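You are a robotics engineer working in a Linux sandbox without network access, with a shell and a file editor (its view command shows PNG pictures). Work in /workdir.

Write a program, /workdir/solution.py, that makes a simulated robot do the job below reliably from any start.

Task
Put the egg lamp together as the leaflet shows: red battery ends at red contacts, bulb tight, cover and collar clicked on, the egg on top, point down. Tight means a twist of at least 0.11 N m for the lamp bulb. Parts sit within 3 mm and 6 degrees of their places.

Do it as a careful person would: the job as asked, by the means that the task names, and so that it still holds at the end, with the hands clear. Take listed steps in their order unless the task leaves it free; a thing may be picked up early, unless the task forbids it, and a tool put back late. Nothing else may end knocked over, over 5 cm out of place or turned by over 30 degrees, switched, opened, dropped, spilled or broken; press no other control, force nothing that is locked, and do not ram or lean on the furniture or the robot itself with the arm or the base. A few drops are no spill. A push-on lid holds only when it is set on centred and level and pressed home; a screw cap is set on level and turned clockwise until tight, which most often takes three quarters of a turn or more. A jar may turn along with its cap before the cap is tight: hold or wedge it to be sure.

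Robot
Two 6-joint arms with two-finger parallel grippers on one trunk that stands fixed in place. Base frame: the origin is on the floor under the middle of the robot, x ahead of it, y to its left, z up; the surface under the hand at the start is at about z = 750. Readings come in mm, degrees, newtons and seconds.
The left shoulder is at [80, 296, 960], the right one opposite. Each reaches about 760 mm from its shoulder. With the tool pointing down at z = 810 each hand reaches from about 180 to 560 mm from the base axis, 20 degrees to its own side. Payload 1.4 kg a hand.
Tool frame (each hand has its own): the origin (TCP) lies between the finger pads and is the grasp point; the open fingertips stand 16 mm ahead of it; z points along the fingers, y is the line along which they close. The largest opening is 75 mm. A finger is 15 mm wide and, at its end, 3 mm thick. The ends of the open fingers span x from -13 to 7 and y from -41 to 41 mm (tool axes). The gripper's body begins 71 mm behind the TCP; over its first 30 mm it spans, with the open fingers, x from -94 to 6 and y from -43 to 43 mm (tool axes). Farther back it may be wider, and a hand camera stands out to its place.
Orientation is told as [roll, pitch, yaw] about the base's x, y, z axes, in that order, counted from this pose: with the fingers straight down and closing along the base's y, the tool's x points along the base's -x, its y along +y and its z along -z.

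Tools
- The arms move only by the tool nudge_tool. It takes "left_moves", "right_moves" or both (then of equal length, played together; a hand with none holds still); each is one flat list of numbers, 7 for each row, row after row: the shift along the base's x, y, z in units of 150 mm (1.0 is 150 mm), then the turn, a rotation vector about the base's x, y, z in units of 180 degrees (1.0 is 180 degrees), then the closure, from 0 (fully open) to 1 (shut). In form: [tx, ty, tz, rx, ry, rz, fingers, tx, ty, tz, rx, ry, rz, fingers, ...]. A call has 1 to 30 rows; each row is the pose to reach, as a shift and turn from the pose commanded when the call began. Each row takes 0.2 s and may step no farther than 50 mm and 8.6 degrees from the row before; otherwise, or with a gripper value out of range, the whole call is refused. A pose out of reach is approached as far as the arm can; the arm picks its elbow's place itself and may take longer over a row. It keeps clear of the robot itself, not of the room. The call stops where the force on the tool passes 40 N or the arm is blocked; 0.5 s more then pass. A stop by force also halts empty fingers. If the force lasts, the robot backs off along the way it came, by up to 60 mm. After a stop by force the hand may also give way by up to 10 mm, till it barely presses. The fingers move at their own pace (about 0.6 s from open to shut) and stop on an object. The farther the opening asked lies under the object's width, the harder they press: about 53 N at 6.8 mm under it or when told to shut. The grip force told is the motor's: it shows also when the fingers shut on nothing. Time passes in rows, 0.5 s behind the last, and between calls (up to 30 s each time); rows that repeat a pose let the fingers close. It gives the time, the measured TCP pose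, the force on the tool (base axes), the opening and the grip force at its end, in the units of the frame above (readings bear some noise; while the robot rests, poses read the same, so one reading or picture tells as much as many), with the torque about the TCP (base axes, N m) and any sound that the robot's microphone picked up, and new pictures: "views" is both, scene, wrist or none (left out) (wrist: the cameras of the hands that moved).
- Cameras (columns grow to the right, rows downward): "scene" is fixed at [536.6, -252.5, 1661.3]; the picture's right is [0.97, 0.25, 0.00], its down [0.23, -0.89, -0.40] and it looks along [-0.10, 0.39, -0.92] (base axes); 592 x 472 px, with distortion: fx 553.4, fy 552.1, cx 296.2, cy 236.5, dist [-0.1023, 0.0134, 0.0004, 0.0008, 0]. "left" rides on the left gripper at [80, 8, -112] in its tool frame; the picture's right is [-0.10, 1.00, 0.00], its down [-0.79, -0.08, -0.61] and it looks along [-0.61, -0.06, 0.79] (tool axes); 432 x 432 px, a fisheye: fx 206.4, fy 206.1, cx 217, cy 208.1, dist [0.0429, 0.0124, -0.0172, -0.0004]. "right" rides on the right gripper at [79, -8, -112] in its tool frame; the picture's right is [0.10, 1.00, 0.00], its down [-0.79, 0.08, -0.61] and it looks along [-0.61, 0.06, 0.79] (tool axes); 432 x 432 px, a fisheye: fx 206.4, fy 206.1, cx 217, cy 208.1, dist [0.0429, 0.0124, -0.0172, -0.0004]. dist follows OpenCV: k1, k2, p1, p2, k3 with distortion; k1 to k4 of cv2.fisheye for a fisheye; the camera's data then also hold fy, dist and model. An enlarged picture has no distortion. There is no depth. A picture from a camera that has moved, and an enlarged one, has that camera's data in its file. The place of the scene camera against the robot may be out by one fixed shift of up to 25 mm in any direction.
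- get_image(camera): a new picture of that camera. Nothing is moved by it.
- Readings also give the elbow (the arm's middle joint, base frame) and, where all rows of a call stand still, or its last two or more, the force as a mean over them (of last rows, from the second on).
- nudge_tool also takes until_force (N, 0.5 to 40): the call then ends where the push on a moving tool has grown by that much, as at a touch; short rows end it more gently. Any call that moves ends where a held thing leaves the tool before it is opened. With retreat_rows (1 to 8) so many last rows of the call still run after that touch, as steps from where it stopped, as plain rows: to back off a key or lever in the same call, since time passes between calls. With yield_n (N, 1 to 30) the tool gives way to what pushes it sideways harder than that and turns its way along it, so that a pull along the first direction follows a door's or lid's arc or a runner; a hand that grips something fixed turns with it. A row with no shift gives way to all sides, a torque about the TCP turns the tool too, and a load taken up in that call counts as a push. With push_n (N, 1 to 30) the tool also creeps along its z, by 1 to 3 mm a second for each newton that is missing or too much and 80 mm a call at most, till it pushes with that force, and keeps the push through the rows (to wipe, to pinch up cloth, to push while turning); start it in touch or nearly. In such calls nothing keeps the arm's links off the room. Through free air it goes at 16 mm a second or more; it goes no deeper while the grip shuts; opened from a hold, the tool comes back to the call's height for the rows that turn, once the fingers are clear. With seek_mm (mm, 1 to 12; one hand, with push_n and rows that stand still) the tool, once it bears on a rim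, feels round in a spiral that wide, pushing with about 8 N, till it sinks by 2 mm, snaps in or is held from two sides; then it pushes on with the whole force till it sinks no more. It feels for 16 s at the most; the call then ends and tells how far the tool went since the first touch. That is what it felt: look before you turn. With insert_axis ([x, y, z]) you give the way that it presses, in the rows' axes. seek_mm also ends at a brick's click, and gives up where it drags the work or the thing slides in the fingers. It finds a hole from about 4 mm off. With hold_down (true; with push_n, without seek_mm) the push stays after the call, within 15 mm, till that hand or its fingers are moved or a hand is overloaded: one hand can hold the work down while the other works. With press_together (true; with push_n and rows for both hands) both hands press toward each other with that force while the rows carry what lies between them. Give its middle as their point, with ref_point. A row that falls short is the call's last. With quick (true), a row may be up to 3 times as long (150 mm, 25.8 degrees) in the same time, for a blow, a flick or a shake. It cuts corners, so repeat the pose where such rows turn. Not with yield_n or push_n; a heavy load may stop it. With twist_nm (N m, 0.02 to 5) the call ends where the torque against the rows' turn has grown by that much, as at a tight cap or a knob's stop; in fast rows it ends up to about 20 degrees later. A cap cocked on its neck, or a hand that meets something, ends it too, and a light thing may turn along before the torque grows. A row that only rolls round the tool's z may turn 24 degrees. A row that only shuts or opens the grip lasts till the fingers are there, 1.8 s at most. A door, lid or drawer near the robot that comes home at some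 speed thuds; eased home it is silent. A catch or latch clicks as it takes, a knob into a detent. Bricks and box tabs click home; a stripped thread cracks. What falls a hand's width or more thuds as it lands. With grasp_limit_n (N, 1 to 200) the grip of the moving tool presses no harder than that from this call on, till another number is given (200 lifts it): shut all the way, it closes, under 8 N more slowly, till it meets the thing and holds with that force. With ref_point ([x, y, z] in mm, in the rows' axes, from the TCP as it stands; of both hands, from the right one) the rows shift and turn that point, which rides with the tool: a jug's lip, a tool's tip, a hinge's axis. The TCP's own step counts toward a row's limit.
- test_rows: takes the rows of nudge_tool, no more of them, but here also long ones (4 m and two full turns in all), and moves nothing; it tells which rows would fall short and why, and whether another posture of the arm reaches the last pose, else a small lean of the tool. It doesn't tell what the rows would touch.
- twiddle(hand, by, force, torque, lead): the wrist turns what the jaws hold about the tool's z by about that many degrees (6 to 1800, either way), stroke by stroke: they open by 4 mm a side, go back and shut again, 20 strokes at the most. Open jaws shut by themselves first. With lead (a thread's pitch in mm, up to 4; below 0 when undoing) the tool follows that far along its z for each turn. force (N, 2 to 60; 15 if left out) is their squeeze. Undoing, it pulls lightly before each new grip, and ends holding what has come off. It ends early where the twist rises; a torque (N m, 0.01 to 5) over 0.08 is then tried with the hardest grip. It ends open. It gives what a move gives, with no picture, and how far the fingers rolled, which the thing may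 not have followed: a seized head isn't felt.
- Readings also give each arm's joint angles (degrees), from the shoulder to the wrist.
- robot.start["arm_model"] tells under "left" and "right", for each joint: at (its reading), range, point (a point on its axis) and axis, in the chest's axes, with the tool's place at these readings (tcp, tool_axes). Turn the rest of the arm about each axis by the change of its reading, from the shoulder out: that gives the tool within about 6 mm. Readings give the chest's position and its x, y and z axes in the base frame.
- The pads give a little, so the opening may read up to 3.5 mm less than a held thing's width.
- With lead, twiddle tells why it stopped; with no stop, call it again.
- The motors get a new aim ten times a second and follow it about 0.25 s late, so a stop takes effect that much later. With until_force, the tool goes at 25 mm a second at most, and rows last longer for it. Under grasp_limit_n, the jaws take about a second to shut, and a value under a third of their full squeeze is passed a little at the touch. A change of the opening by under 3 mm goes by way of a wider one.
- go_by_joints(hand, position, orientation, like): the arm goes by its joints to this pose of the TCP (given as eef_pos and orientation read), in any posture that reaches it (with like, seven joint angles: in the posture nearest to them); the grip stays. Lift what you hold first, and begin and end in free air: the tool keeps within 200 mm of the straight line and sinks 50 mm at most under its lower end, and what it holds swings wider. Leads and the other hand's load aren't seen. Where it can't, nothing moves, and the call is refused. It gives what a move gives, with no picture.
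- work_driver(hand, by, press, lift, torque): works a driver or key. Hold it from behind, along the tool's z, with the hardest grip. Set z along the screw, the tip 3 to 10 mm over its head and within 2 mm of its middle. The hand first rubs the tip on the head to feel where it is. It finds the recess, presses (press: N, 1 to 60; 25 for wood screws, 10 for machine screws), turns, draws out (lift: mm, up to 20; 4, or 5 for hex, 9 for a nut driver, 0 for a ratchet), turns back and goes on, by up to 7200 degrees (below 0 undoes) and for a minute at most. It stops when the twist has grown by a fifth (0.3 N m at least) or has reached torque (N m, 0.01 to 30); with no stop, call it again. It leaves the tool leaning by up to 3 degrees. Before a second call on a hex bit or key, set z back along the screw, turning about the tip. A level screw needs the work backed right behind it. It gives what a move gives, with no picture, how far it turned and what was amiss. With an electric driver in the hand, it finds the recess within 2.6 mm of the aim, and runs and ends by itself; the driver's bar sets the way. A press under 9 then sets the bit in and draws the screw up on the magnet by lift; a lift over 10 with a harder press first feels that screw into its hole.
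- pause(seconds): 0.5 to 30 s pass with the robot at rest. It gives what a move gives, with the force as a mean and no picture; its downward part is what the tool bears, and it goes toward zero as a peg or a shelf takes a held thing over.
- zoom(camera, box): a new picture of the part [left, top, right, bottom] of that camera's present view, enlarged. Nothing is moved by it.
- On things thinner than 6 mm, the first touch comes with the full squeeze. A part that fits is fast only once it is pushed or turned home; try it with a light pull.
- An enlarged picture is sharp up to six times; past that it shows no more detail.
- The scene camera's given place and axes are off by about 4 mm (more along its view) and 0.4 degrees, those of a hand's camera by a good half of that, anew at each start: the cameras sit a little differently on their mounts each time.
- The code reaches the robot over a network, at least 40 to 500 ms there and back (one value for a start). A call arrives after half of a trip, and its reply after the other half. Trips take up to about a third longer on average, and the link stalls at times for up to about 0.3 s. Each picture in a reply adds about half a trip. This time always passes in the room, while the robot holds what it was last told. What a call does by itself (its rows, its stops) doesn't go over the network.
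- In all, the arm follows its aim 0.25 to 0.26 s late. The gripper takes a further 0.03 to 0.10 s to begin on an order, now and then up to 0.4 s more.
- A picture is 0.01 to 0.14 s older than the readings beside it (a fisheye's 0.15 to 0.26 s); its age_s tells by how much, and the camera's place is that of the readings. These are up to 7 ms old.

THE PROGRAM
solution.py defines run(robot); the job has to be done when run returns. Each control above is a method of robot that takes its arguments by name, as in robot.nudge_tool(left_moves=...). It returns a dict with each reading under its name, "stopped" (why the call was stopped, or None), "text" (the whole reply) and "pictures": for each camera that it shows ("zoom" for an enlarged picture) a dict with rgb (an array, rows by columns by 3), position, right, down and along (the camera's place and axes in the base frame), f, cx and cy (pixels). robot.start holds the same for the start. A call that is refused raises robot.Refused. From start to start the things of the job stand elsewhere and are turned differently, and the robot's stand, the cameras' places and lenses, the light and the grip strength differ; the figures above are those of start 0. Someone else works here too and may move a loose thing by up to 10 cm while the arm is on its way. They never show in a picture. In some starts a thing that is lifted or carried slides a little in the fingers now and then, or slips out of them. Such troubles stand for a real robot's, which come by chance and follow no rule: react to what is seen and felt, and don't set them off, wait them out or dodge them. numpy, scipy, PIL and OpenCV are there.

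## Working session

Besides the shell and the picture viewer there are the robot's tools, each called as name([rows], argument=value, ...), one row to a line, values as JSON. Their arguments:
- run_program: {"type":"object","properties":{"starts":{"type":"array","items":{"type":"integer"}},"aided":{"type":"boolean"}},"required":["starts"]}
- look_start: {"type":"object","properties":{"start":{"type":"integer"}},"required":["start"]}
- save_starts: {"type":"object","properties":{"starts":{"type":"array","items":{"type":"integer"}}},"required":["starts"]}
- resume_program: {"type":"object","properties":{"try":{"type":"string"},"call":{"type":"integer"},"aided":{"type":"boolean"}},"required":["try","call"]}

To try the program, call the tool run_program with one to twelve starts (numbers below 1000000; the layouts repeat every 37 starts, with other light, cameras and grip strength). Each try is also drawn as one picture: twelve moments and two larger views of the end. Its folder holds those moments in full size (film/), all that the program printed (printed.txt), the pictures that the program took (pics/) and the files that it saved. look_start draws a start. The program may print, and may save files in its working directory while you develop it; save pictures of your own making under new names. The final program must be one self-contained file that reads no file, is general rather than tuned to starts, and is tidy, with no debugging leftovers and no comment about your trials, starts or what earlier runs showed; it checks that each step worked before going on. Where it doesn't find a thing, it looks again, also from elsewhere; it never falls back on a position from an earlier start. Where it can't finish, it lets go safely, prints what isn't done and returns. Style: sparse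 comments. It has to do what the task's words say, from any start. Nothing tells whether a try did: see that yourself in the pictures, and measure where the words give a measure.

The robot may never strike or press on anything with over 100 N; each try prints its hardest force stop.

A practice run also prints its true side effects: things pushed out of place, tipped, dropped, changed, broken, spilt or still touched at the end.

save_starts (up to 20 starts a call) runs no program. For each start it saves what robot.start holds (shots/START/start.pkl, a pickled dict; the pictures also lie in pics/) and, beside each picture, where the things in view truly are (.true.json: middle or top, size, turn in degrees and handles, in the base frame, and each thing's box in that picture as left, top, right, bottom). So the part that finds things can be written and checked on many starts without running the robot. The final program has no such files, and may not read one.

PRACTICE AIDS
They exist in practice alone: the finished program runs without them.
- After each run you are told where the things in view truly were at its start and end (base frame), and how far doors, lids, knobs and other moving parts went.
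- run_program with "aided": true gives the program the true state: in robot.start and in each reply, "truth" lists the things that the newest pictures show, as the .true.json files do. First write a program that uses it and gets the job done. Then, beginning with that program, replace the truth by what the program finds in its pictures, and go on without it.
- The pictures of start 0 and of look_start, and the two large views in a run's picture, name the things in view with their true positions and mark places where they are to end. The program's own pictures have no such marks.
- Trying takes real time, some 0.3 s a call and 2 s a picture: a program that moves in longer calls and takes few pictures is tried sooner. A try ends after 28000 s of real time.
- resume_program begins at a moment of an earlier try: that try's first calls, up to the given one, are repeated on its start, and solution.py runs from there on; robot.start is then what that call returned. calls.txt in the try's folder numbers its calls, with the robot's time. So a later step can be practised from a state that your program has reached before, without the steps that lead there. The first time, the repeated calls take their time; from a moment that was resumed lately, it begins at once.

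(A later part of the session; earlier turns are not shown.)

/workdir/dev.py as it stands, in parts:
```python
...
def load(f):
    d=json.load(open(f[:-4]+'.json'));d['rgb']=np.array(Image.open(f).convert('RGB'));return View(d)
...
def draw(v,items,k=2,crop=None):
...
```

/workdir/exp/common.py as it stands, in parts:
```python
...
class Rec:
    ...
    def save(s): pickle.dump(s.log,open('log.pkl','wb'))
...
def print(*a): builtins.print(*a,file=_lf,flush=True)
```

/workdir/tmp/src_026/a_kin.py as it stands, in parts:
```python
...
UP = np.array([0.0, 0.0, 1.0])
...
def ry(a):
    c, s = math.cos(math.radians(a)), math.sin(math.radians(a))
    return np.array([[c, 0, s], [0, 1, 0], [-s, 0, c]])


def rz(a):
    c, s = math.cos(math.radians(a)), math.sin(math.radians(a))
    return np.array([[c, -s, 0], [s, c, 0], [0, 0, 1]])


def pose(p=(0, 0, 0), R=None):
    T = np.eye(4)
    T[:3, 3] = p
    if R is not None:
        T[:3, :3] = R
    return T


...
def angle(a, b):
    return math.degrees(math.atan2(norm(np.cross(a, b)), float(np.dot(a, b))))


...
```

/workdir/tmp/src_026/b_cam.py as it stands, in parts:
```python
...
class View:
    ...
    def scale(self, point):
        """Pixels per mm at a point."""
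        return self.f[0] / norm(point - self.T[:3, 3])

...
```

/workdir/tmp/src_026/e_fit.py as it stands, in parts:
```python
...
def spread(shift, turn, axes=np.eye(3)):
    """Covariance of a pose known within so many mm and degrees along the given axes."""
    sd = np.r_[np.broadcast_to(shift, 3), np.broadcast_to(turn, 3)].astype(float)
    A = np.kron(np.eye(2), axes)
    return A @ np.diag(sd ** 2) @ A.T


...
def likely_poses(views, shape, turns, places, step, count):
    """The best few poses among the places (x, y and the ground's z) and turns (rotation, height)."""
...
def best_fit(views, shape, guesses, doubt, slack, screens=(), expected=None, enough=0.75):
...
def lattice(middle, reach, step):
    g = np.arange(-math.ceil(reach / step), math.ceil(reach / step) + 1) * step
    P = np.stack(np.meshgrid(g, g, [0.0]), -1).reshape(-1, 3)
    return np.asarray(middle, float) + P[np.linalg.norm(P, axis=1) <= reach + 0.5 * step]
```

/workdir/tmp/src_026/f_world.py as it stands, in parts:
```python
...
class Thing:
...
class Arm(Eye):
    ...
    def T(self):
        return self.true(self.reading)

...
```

View /workdir/tmp/a.png

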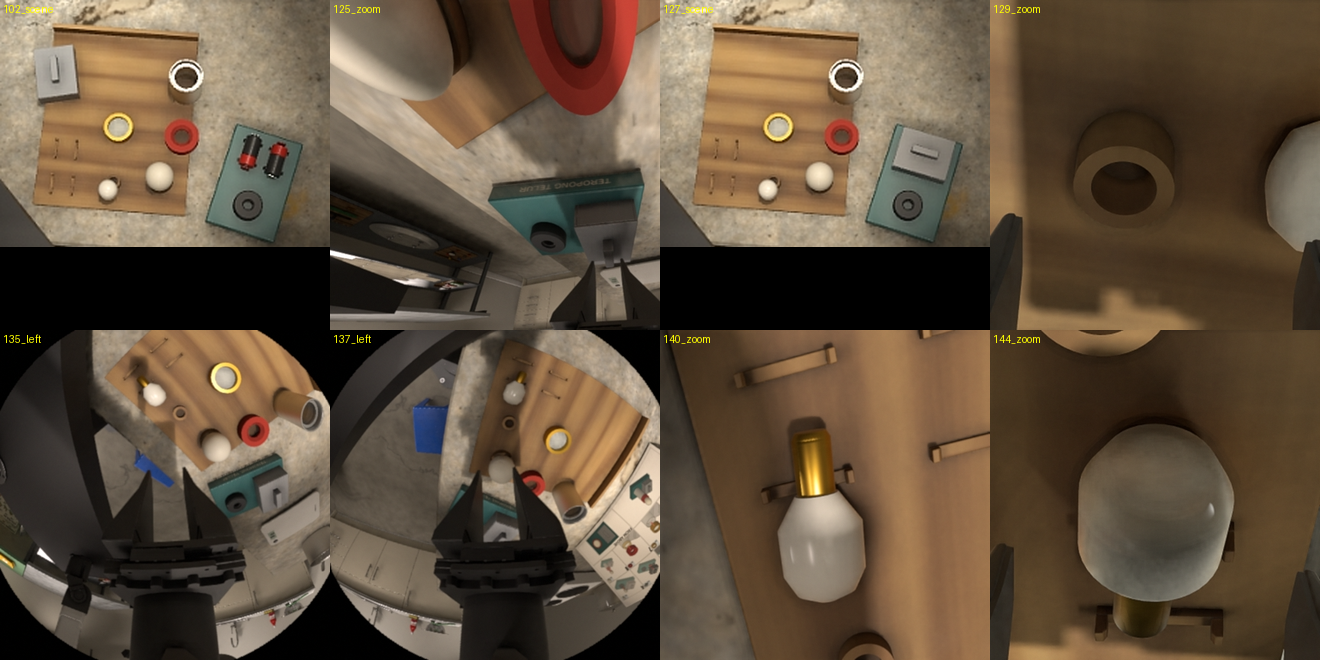

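```bash
cd /workdir && cat src/c_shape.py src/e_fit.py; cat dev.py | head -60
```

```text
# ---------------------------------------------------------------- solids and their outlines

def circle(r, z, step):
    a = np.linspace(0, 2 * np.pi, max(8, int(2 * np.pi * r / step)), endpoint=False)
    c, s = np.cos(a), np.sin(a)
    return np.c_[r * c, r * s, z + 0 * a], np.c_[-s, c, 0 * a]


def segment(a, b, step):
    a, b = np.asarray(a, float), np.asarray(b, float)
    n = max(1, int(norm(b - a) / step))
    return a + (b - a) * ((np.arange(n) + 0.5) / n)[:, None], np.tile(unit(b - a), (n, 1))


def around(corners, pitch):
    sides = zip(corners, np.roll(corners, -1, 0))
    return np.concatenate([np.linspace(a, b, 1 + int(norm(b - a) / pitch), endpoint=False) for a, b in sides])


class Block:
    """A box whose edges are rounded by `bevel`."""

    def __init__(self, low, high, bevel=0.0, drawn=True):
        self.middle = (np.array(low) + np.array(high)) / 2.0
        self.half = abs(np.array(high) - np.array(low)) / 2.0
        self.bevel, self.drawn = bevel, drawn

    def skin(self):
        ticks = [np.linspace(-1, 1, 2 + int(h / 7)) for h in self.half]
        P = np.stack(np.meshgrid(*ticks), -1).reshape(-1, 3)
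        return self.middle + self.half * P[abs(P).max(1) == 1]

    def distance(self, P):
        d = abs(P - self.middle) - self.half
        return np.linalg.norm(np.maximum(d, 0), axis=-1) + np.minimum(d.max(-1), 0)

    def hides(self, P, eye, margin):
        d = eye - P + 1e-9
        half = self.half + margin - (self.bevel if margin < 0 else 0)
        a, b = (self.middle - half - P) / d, (self.middle + half - P) / d
        near, far = np.minimum(a, b).max(-1), np.maximum(a, b).min(-1)
        return (near < far) & (far > 0) & (near < 1)

    def edges(self, eye, step):
        if not self.drawn:
            return
        e = eye - self.middle
        for k in range(3):
            i, j = (k + 1) % 3, (k + 2) % 3
            for si, sj in ((1, 1), (1, -1), (-1, 1), (-1, -1)):
                faces = int(si * e[i] > self.half[i]) + int(sj * e[j] > self.half[j])
                if faces == 0 or (faces == 2 and self.bevel > 1.2):
                    continue
                out, along = np.zeros(3), np.zeros(3)
                out[i], out[j], along[k] = si, sj, self.half[k] - self.bevel
                core = out * (self.half - self.bevel)
                n = unit(np.cross(along, e - core)) if faces == 1 else unit(out)
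                p = self.middle + core + self.bevel * n * np.sign(n @ out)
                if along[k] > 2.5:
                    yield segment(p - along, p + along, step)


class Hull:
    """A convex solid between two polygons, whose edges are not drawn."""

    def __init__(self, one_end, other_end, pitch):
        planes = np.unique(ConvexHull(one_end + other_end).equations.round(4), axis=0)
        self.ends, self.pitch = np.array([one_end, other_end], float), pitch
        self.normals, self.offsets = planes[:, :3], planes[:, 3]

    def skin(self):
        slices = np.linspace(*self.ends, 2 + int(norm(self.ends[1, 0] - self.ends[0, 0]) / self.pitch))
        return np.concatenate([around(corners, self.pitch) for corners in slices])

    def distance(self, P):
        return (P @ self.normals.T + self.offsets).max(-1)

    def hides(self, P, eye, margin):
        rate = (eye - P) @ self.normals.T + 1e-9
        t = (margin - P @ self.normals.T - self.offsets) / rate
        return np.where(rate < 0, t, 0).max(-1) < np.where(rate > 0, t, 1).min(-1)

    def edges(self, eye, step):
        return ()


class Turned:
    """A solid of revolution about z, from a closed (r, z) outline, with circles drawn at `rings`."""

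    CELL = 0.25

    def __init__(self, outline, rings=(), at=(0, 0, 0), drawn=True):
        self.outline = np.array(outline, float)
        self.rings, self.at, self.drawn = rings, np.array(at, float), drawn
        self.low = np.array([0.0, self.outline[:, 1].min() - 6])
        self.high = self.outline.max(0) + 6
        filled = np.zeros(((self.high - self.low) / self.CELL + 2).astype(int)[::-1], np.uint8)
        cv2.fillPoly(filled, [np.round((self.outline - self.low) / self.CELL).astype(np.int32)], 1)
        outside, inside = ndimage.distance_transform_edt(1 - filled), ndimage.distance_transform_edt(filled)
        self.field = (outside - np.maximum(inside - 1, 0)) * self.CELL
        self.span = math.hypot(2 * self.high[0] - 12, self.high[1] - self.low[1] - 12)

    def skin(self):
        profile = around(self.outline, 10)
        return np.concatenate([circle(r, z, 8)[0] for r, z in profile[::1 + len(profile) // 40]]) + self.at

    def distance(self, P):
        P = P - self.at
        rz_ = np.stack([np.hypot(P[..., 0], P[..., 1]), P[..., 2]], -1)
        near = np.clip(rz_, self.low, self.high)
        i = np.round((near - self.low) / self.CELL).astype(int)
        return self.field[i[..., 1], i[..., 0]] + np.linalg.norm(rz_ - near, axis=-1)

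    def hides(self, P, eye, margin):
        d = unit(eye - P)
        centre = self.at + UP * (self.low[1] + self.high[1]) / 2
        t = ((centre - P) * d).sum(-1)
        close = np.linalg.norm(P + d * np.maximum(t, 0)[:, None] - centre, axis=-1) < self.span / 2 + 3
        steps = np.maximum(t[close, None] + np.arange(-self.span / 2, self.span / 2, 1.5), 1.0)
        hidden = np.zeros(len(P), bool)
        hidden[close] = (self.distance(P[close, None] + d[close, None] * steps[..., None]) < margin).any(1)
        return hidden

    def silhouette(self, eye, step):
        """Outline of the convex hull: the points where planes through the eye touch it."""
        e = eye - self.at
        look = unit(UP * self.outline[:, 1].mean() - e)
        a = unit(np.cross(look, [0.01, 0.02, 1.0]))
        b = np.cross(look, a)
        turn = np.linspace(0, 2 * np.pi, 120, endpoint=False)
        ring = np.c_[np.cos(turn), np.sin(turn), 0 * turn]
        P = (self.outline[:, 0, None, None] * ring + self.outline[:, 1, None, None] * UP).reshape(-1, 3)
        flat = np.c_[(P - e) @ a, (P - e) @ b] / ((P - e) @ look)[:, None] * norm(e)
        hull = cv2.convexHull(flat.astype(np.float32), returnPoints=False)[:, 0]
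        hull = np.r_[hull, hull[0]]
        way = np.r_[0, np.cumsum(np.linalg.norm(np.diff(flat[hull], axis=0), axis=1))]
        at = np.linspace(0, way[-1], max(8, int(way[-1] / step)), endpoint=False)

        def along(values, s):
            return np.stack([np.interp(s % way[-1], way, v) for v in values[hull].T], -1)

        tangent = along(flat, at + 0.7) - along(flat, at - 0.7)
        return along(P, at) + self.at, unit(tangent @ np.array([a, b]))

    def edges(self, eye, step):
        if not self.drawn:
            return
        rim = self.silhouette(eye, step)
        yield rim
        for r, z in self.rings:
            P, tangent = circle(r, z, step)
            P = P + self.at
            apart = np.linalg.norm(unit(P - eye)[:, None] - unit(rim[0] - eye), axis=-1).min(1)
            own = apart * norm(eye - self.at) > 0.55 * step
            yield P[own], tangent[own]


class Shape:
    """Solids and printed lines that move as one; `paints` are colours with points that show them."""

    def __init__(self, solids, lines=(), step=2.0, paints=()):
        self.solids, self.lines, self.step, self.paints = solids, lines, step, paints
        self.skin = np.concatenate([s.skin() for s in solids] or lines)
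        self.bounds = Block(self.skin.min(0), self.skin.max(0))

    def distance(self, P):
        return np.min([s.distance(P) for s in self.solids], axis=0)

    def hides(self, P, eye, margin=-0.3):
        hidden = np.zeros(len(P), bool)
        for s in self.solids:
            hidden[~hidden] = s.hides(P[~hidden], eye, margin)
        return hidden

    def edges(self, eye, coarser=1.0):
        """Points and tangents of the edges that show from `eye`, in the shape's frame."""
        step = self.step * coarser
        runs = [run for s in self.solids for run in s.edges(eye, step)]
        runs += [segment(a, b, step / 2) for a, b in self.lines]
        P, tangent = np.concatenate([r[0] for r in runs]), np.concatenate([r[1] for r in runs])
        shown = ~self.hides(P, eye)
        return P[shown], tangent[shown]


class Assembly:
    """Shapes, each with its pose, that are seen as one."""

    def __init__(self, members):
        self.members, self.paints = members, members[0][0].paints

    def edges(self, eye, coarser=1.0):
        runs = []
        for shape, T in self.members:
            P, tangent = shape.edges(apply(inv(T), eye), coarser)
            run = np.c_[apply(T, P), tangent @ T[:3, :3].T]
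            for other, place in self.members:
                if place is not T:
                    run = run[~other.hides(apply(inv(place), run[:, :3]), apply(inv(place), eye))]
            runs.append(run)
        return np.hsplit(np.concatenate(runs), 2)


# ---------------------------------------------------------------- fitting shapes to pictures

def sample(image, pixels):
    p = np.asarray(pixels, np.float32)
    flat = p.reshape(-1, 2)
    pad = -len(flat) % 256
    grid = np.r_[flat, np.zeros((pad, 2), np.float32)].reshape(-1, 256, 2)
    out = cv2.remap(image, grid, None, cv2.INTER_LINEAR, borderMode=cv2.BORDER_REPLICATE)
    return out.reshape(len(flat) + pad, -1)[:len(flat)].reshape(p.shape[:-1] + image.shape[2:])


def kept(make):
    """Compute a map of a view only once."""
    def get(view, *args):
        if (make, args) not in view.maps:
            view.maps[make, args] = make(view, *args).astype(np.float32)
        return view.maps[make, args]
    return get


def opponents(rgb):
    r, g, b = rgb[..., 0], rgb[..., 1], rgb[..., 2]
    return np.stack([(r + g + b) / 3, 1.6 * (r - g), 1.6 * (g - b)], -1)


def ramp(x, low, high):
    return np.clip((x - low) / (high - low), 0, 1)


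@kept
def smooth(view):
    return cv2.GaussianBlur(view.rgb.astype(np.float32), (0, 0), 0.7) + 10.0


@kept
def tones(view):
    """Log brightness, redness and yellowness; shadows barely change the last two."""
    return opponents(np.log(smooth(view)))


@kept
def open_part(view):
    """Where the picture shows the room and not the camera's own hand."""
    pixels = np.stack(np.meshgrid(*(np.arange(1.5, n, 4) for n in view.size)), -1)
    far = view.T[:3, 3] + 1500 * view.rays(pixels.reshape(-1, 2))
    mask = showing(view, far, view.screens).reshape(pixels.shape[:2]).astype(np.uint8)
    return cv2.resize(cv2.erode(mask, None), tuple(view.size), interpolation=cv2.INTER_NEAREST)


@kept
def colour(view, name):
    a, b = tones(view)[..., 1] - 0.07, tones(view)[..., 2] - 0.18
    share = {"teal": lambda: ramp(-a, 0.12, 0.3),
             "red": lambda: ramp(a - b, 0.45, 0.8),
             "brass": lambda: ramp(b - a, 0.2, 0.4),
             "wood": lambda: ramp(np.minimum(a, b), 0.1, 0.2),
             "plain": lambda: 1 - ramp(np.hypot(a, b), 0.2, 0.4)}[name]()
    return np.dstack([share * open_part(view), open_part(view)])


@kept
def grain(view, blur):
    """Edge direction as a doubled angle, of length 0 to 1 by the edge's strength."""
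    gx, gy = (cv2.Sobel(tones(view), cv2.CV_32F, i, 1 - i, scale=0.125) for i in (1, 0))
    xx, xy, yy = (gx * gx).sum(-1), (gx * gy).sum(-1), (gy * gy).sum(-1)
    field = np.dstack([xx - yy, 2 * xy]) * (open_part(view) / (xx + yy + 0.03 ** 2))[..., None]
    return np.dstack([cv2.GaussianBlur(field, (0, 0), blur), open_part(view)])


def showing(view, P, screens):
    """Which points lie in the picture and behind none of the screens (shape, pose)."""
    ok = view.inside(view.project(P), 3) & ((P - view.T[:3, 3]) @ view.T[:3, 2] > 10)
    for shape, T in screens:
        local, eye = apply(inv(T), P), apply(inv(T), view.T[:3, 3])
        near = ok & shape.bounds.hides(local, eye, 1.0)
        if near.any():
            ok[near] = ~shape.hides(local[near], eye, 1.0)
    return ok


def outline(view, shape, T, screens=()):
    P, tangent = shape.edges(apply(inv(T), view.T[:3, 3]))
    ok = showing(view, apply(T, P), list(screens) + view.screens)
    return P[ok], tangent[ok]


def normals(view, T, P, tangent):
    u = view.project(apply(T, P))
    t = unit(view.project(apply(T, P + 0.2 * tangent)) - u)
    return u, np.stack([-t[..., 1], t[..., 0]], -1)


def edge_offsets(view, u, n, sigma):
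    """For each point: how far along its normal the nearest clear edge lies, and how surely."""
    reach = math.ceil(2.5 * sigma + 2)
    d = np.arange(-reach, reach + 0.01, 0.5)
    t = np.c_[n[:, 1], -n[:, 0]]
    sideways = t[:, None, None] * np.array([-1.5, 0, 1.5])[:, None, None]
    lines = u[:, None, None] + n[:, None, None] * d[:, None] + sideways
    values = sample(smooth(view), lines)
    values = opponents(values / values.mean((1, 2), keepdims=True))
    across = (np.gradient(values.mean(1), 0.5, axis=1) ** 2).sum(-1)
    along = (((values[:, 2] - values[:, 0]) / 3) ** 2).sum(-1)
    g = ndimage.gaussian_filter1d(np.sqrt(np.maximum(across - 2 * along, 0)), 1.0, axis=1)
    before, here, after = g[:, :-2], g[:, 1:-1], g[:, 2:]
    peak = (here >= before) & (here > after)
    at = d[1:-1] + 0.25 * (after - before) / np.maximum(2 * here - before - after, 1e-9) * peak
    clear = here ** 2 / (here ** 2 + 0.02 ** 2) * peak * np.exp(-0.5 * (at / sigma) ** 2)
    best = np.argmax(clear * np.sqrt(here), axis=1)[:, None]
    return np.take_along_axis(at, best, 1)[:, 0], np.take_along_axis(clear, best, 1)[:, 0]


def spread(shift, turn, axes=np.eye(3)):
    """Covariance of a pose known within so many mm and degrees along the given axes."""
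    sd = np.r_[np.broadcast_to(shift, 3), np.broadcast_to(turn, 3)].astype(float)
    A = np.kron(np.eye(2), axes)
    return A @ np.diag(sd ** 2) @ A.T


def difference(T, T0):
    return np.r_[T[:3, 3] - T0[:3, 3], rotvec(T[:3, :3] @ T0[:3, :3].T)]


def stepped(T, x):
    return pose(T[:3, 3] + x[:3], rot(x[3:]) @ T[:3, :3])


Fit = namedtuple("Fit", "score T information")


def refine(views, shape, T, doubt, slack, screens=(), expected=None):
    """Draw the shape's outline onto the pictures' edges, from about `slack` mm away."""
    expected = T if expected is None else expected
    prior = np.linalg.inv(doubt)
    widest = min(14.0, max(2.0, slack * np.mean([v.scale(T[:3, 3]) for v in views])))
    for sigma in np.geomspace(widest, 1.0, 2 + int(2 * math.log(widest))):
        shown = [(v,) + outline(v, shape, T, screens) for v in views]
        for _ in range(3):
            H, pull, sure = np.zeros((6, 6)), np.zeros(6), []
            for view, P, tangent in (s for s in shown if len(s[1]) > 5):
                u, n = normals(view, T, P, tangent)
                offset, weight = edge_offsets(view, u, n, sigma)
                W = apply(T, P)
                J = ((view.project(W[:, None] + 0.1 * np.eye(3)) - u[:, None]) * n[:, None]).sum(-1) * 10
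                J = np.c_[J, np.cross(W - T[:3, 3], J) * math.pi / 180]
                H += J.T @ (J * weight[:, None]) / 4
                pull += J.T @ (weight * offset) / 4
                sure.extend(weight)
            T = stepped(T, np.linalg.solve(H + prior, pull - prior @ difference(T, expected)))
    return Fit(float(np.sum(sure)) / max(len(sure), 30), T, H)


def paint_match(views, shape, R, places):
    """How well the shape's colours show, turned by R at each of the places."""
    match = np.ones(len(places))
    for name, points in shape.paints:
        P = np.float32(np.asarray(points) @ R.T)[:, None] + np.float32(places)
        total = sum(sample(colour(v, name), v.project(P)).mean(0) for v in views)
        match = np.minimum(match, total[:, 0] / np.maximum(total[:, 1], 0.3))
    return match


def edge_match(views, shape, R, places, step):
    """How well the shape's outline meets edges, turned by R at each of the places."""
    total, seen = np.zeros((2, len(places)))
    tiles = np.floor((places[:, :2] - places[:, :2].min(0)) / 110) @ [1, 100]
    for view in views:
        if not view.inside(view.project(places[::7]), -40).any():
            continue
        field = grain(view, max(1, round(0.6 * step * view.scale(places.mean(0)))))
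        for tile in np.unique(tiles):
            these = tiles == tile
            T = pose(places[these].mean(0), R)
            P, tangent = shape.edges(apply(inv(T), view.T[:3, 3]), 3.0)
            nx, ny = normals(view, T, P, tangent)[1].T
            values = sample(field, view.project(np.float32(P @ R.T)[:, None] + np.float32(places[these])))
            total[these] += ((nx * nx - ny * ny) @ values[..., 0] + 2 * nx * ny @ values[..., 1]) / len(P)
            seen[these] += values[..., 2].mean(0)
    return total / (seen + 0.25 * len(views))


def likely_poses(views, shape, turns, places, step, count):
    """The best few poses among the places (x, y and the ground's z) and turns (rotation, height)."""
    paint = np.array([paint_match(views, shape, R, places + UP * height) for R, height in turns])
    scores = np.full(paint.shape, -1.0)
    for i, (R, height) in enumerate(turns):
        these = paint[i] >= max(0.6 * paint.max(), 0.1)
        if these.any():
            scores[i, these] = paint[i, these] * edge_match(views, shape, R, places[these] + UP * height, step)
    poses = []
    while len(poses) < count and scores.max() > 0:
        i, j = np.unravel_index(scores.argmax(), scores.shape)
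        poses.append(pose(places[j] + UP * turns[i][1], turns[i][0]))
        alike = np.array([np.trace(R.T @ turns[i][0]) > 2.6 for R, _ in turns])
        scores[np.ix_(alike, np.linalg.norm(places - places[j], axis=1) < 2.5 * step)] = -1
    return poses


def best_fit(views, shape, guesses, doubt, slack, screens=(), expected=None, enough=0.75):
    best = Fit(0.0, None, None)
    for T in guesses:
        fit = refine(views, shape, T, doubt, slack, screens, expected)
        best = fit if fit.score > best.score else best
        if best.score > enough:
            break
    return best


def lattice(middle, reach, step):
    g = np.arange(-math.ceil(reach / step), math.ceil(reach / step) + 1) * step
    P = np.stack(np.meshgrid(g, g, [0.0]), -1).reshape(-1, 3)
    return np.asarray(middle, float) + P[np.linalg.norm(P, axis=1) <= reach + 0.5 * step]
import glob,json,pickle,os,sys,time
from PIL import Image
from scipy import optimize
for f in sorted(glob.glob('/workdir/src/*.py')): exec(compile(open(f).read(),f,'exec'))
from mont import mont
np.set_printoptions(precision=2,suppress=True,linewidth=200)
def load(f):
    d=json.load(open(f[:-4]+'.json'));d['rgb']=np.array(Image.open(f).convert('RGB'));return View(d)
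def truths(s):
    seen={}
    for c in('scene','left','right'):
        for t in json.load(open(f'/workdir/shots/{s}/pics/000_{c}.true.json'))['things']: seen[(t['name'],tuple(t['centre']))]=t
    return list(seen.values())
def tr(s,name): return [t for t in truths(s) if t['name'].endswith(name)]
def bright(im,g=0.6):
    im=im/max(1,np.percentile(im,99.5));return (np.clip(im,0,1)**g*255).astype(np.uint8)
def grid(im,k=2,step=20,box=None):
    x0,y0=(0,0) if box is None else box[:2]
    if box is not None: im=im[box[1]:box[3],box[0]:box[2]]
    im=cv2.resize(bright(im),None,fx=k,fy=k,interpolation=cv2.INTER_CUBIC)
    for x in range(-(x0%step),im.shape[1]//k,step):
        cv2.putText(im,str(x+x0),(x*k,26),0,0.35,(0,255,255))
        for y in range(-(y0%step),im.shape[0]//k,step): cv2.circle(im,(x*k+k//2,y*k+k//2),1,(0,255,255),-1)
    for y in range(-(y0%step),im.shape[0]//k,step): cv2.putText(im,str(y+y0),(0,y*k),0,0.35,(0,255,255))
    return im
def draw(v,items,k=2,crop=None):
    im=cv2.resize(bright(v.rgb),None,fx=k,fy=k,interpolation=cv2.INTER_CUBIC);U=[]
    for it in items:
        sh,T=it[:2]
        P,t=outline(v,sh,T,(list(it[2]) if len(it)>2 else [])+v.screens)
        if not len(P):continue
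        u,n=normals(v,T,P,t);o,w=edge_offsets(v,u,n,1.0);U.append(u)
        for p,ww in zip(u,w): cv2.circle(im,tuple(int(x) for x in((p+.5)*k-.5)*8),10,(0,255,0) if ww>.4 else(255,0,255),-1,cv2.LINE_AA,3)
    if crop and U:
        U=np.concatenate(U);c=(U.min(0)+U.max(0))/2*k;r=(U.max(0)-U.min(0)).max()/2*k*1.15
        im=cv2.resize(cv2.getRectSubPix(im,(int(2*r),int(2*r)),tuple(c)),(crop,crop),interpolation=cv2.INTER_AREA)
    return im

def rough(v,sh,T,reach=35,yaws=(0,),prior=None,top=6,tilts=((0,0),)):
    mm=norm(T[:3,3]-v.T[:3,3])/v.f[0];S=lattice(reach,max(0.8,2.5*mm))
    Ts=[pose(T[:3,3]+unit(T[:3,3]-v.T[:3,3])*dz,rot([a,b,0])@rz(y)@T[:3,:3]) for y in yaws for dz in(-16,-8,0,8,16) for a,b in tilts]
    sc=sweep(v,sh,Ts,S,2.5);o=np.argsort(-sc.max(1))[:top]
    return max((refine([v],sh,shifted(Ts[i],S[sc[i].argmax()]),spread(10,5) if prior is None else prior,sigmas=(12,8,5,3,2,1.4,1)) for i in o),key=lambda f:f.score)
import inspect
from scipy.spatial import cKDTree
def defaults(make): return {k:v.default for k,v in inspect.signature(make).parameters.items()}
def tune(make,par,obs,fixed=(),sigmas=(4,3,2,2,1.4,1.4,1),prior=None,sd=2.0):
    free=[k for k in par if k not in fixed];par=dict(par);p0=dict(par);prior=spread(10,3) if prior is None else prior
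    for sg in sigmas:
        sh=make(**par);alt=[make(**{**par,k:par[k]+.2}) for k in free];K=len(free);N=K+6*len(obs)
        H=np.zeros((N,N));g=np.zeros(N);H[:K,:K]=np.eye(K)/sd**2;g[:K]=[(p0[k]-par[k])/sd**2 for k in free];sc=[]
        for i,(v,T) in enumerate(obs):
            P,t=outline(v,sh,T,v.screens);u,n=normals(v,T,P,t);o,w=edge_offsets(v,u,n,sg);W=apply(T,P);sc.append(w.mean())
            J=np.stack([((v.project(W+.1*e)-u)*n).sum(-1)*10 for e in np.eye(3)],-1);J=np.c_[J,np.cross(W-T[:3,3],J)*math.pi/180]
            D=[]
            for a in alt:
                P2,t2=a.edges(apply(inv(T),v.T[:3,3]));u2,n2=normals(v,T,P2,t2)
                d,j=cKDTree(np.c_[P2,n2*6]).query(np.c_[P,n*6])
                x=((u2[j]-u)*unit(n+n2[j])).sum(-1)/.2;x[(d>3)|(abs(x)>2.2*np.linalg.norm(J[:,:3],axis=1))]=0;D.append(x)
            J=np.c_[np.array(D).T,J];ix=np.r_[:K,K+6*i:K+6*i+6]
```

```bash
cd /workdir && cat > tmp/t206.py <<'E'
from pr import *
d='runs/026_start206'
th=Thing('bulb')
Ttrue=pose((253,72,773),rz(-45)@ry(90))
ims=[]
for n in ('140_zoom','144_zoom','159_zoom','175_zoom','189_zoom'):
    v=load(f'{d}/pics/{n}.png')
    best=None
    for lean in (80,90,100):
        R=rz(-45)@ry(lean)
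        places=np.concatenate([lattice(Ttrue[:3,3]+UP*z,25,2) for z in (-12,-6,0,6,12)])
        g=likely_poses([v],th.shape,[(R,0)],places,2,4)
        f=best_fit([v],th.shape,g,spread(5,3),2,enough=1)
        print(n,lean,round(f.score,2),f.T[:3,3],f.T[:3,2], 'view angle to axis',round(angle(v.T[:3,3]-f.T[:3,3],f.T[:3,2])),'px/mm',round(v.scale(f.T[:3,3]),1))
        if best is None or f.score>best.score:best=f
    ims.append(draw(v,[(th.shape,best.T)],2,crop=320))
Image.fromarray(np.hstack(ims)).save('tmp/a.png')
E
./py tmp/t206.py
```

```text
Traceback (most recent call last):
  File "/workdir/tmp/t206.py", line 1, in <module>
    from pr import *
  File "/workdir/pr.py", line 8, in <module>
    MOUNT={n:Arm(R0,n).given_mount for n in('left','right')}
             ~~~^^^^^^
TypeError: Arm.__init__() missing 1 required positional argument: 'sounds'
```

View /workdir/tmp/a.png

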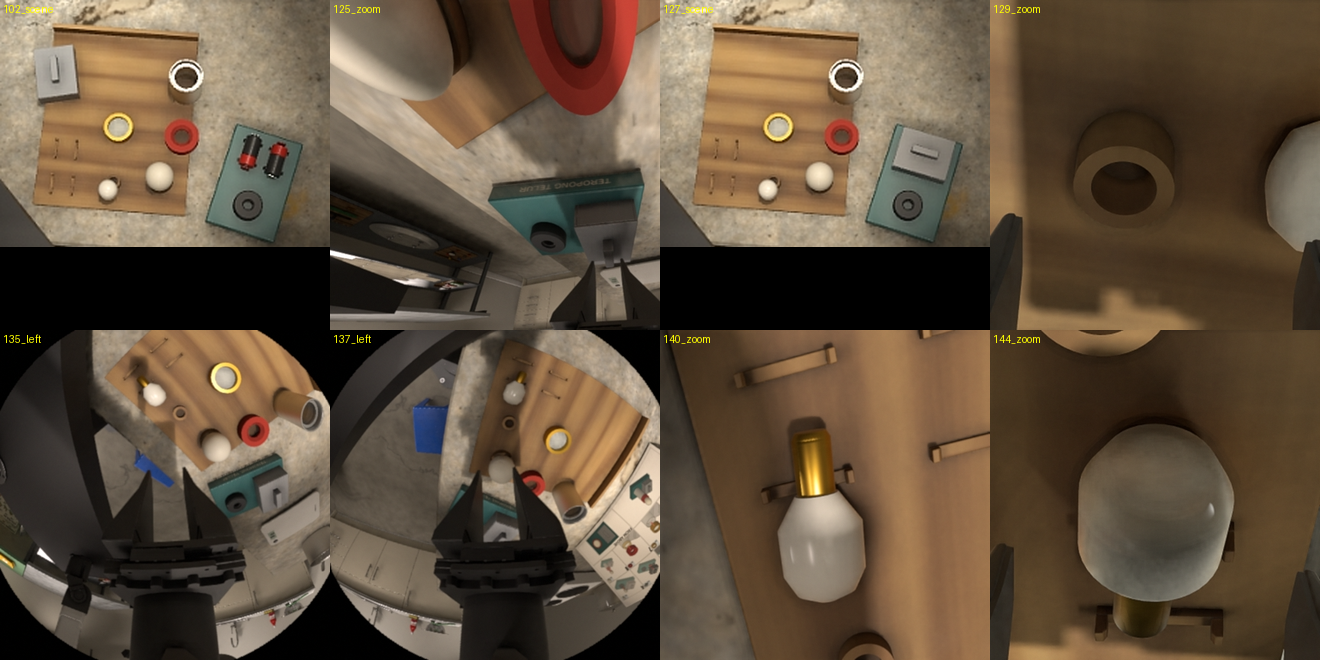

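```bash
cd /workdir && sed -i 's/Arm(R0,n)/Arm(R0,n,[])/' pr.py && ./py tmp/t206.py
```

```text
140_zoom 80 0.16 [250.11  49.43 777.38] [ 0.63 -0.76  0.17] view angle to axis 94 px/mm 3.4
140_zoom 90 0.17 [248.71  45.87 774.48] [ 0.73 -0.68 -0.01] view angle to axis 105 px/mm 3.4
140_zoom 100 0.16 [253.12  45.91 779.17] [ 0.61 -0.77 -0.17] view angle to axis 115 px/mm 3.5
144_zoom 80 0.95 [255.96  72.81 776.94] [ 0.68 -0.73  0.01] view angle to axis 39 px/mm 6.2
144_zoom 90 0.95 [255.93  72.85 776.92] [ 0.68 -0.73  0.01] view angle to axis 39 px/mm 6.2
144_zoom 100 0.94 [255.9   72.88 776.91] [ 0.68 -0.73  0.  ] view angle to axis 39 px/mm 6.2
159_zoom 80 0.5 [255.87  72.13 775.03] [ 0.68 -0.7   0.23] view angle to axis 26 px/mm 6.2
159_zoom 90 0.96 [255.56  72.78 776.8 ] [ 0.68 -0.73  0.01] view angle to axis 38 px/mm 6.2
159_zoom 100 0.95 [255.55  72.79 776.81] [ 0.68 -0.73  0.  ] view angle to axis 39 px/mm 6.2
175_zoom 80 0.95 [255.94  72.65 776.82] [ 0.68 -0.73  0.01] view angle to axis 38 px/mm 6.2
175_zoom 90 0.96 [255.87  72.72 776.76] [ 0.68 -0.73  0.01] view angle to axis 39 px/mm 6.2
175_zoom 100 0.95 [255.83  72.76 776.75] [ 0.68 -0.73  0.  ] view angle to axis 39 px/mm 6.2
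189_zoom 80 0.96 [255.83  72.72 776.88] [ 0.68 -0.73  0.01] view angle to axis 39 px/mm 6.2
189_zoom 90 0.95 [255.74  72.81 776.79] [ 0.68 -0.73  0.01] view angle to axis 39 px/mm 6.2
189_zoom 100 0.94 [255.73  72.82 776.81] [ 0.68 -0.73  0.  ] view angle to axis 39 px/mm 6.2
```

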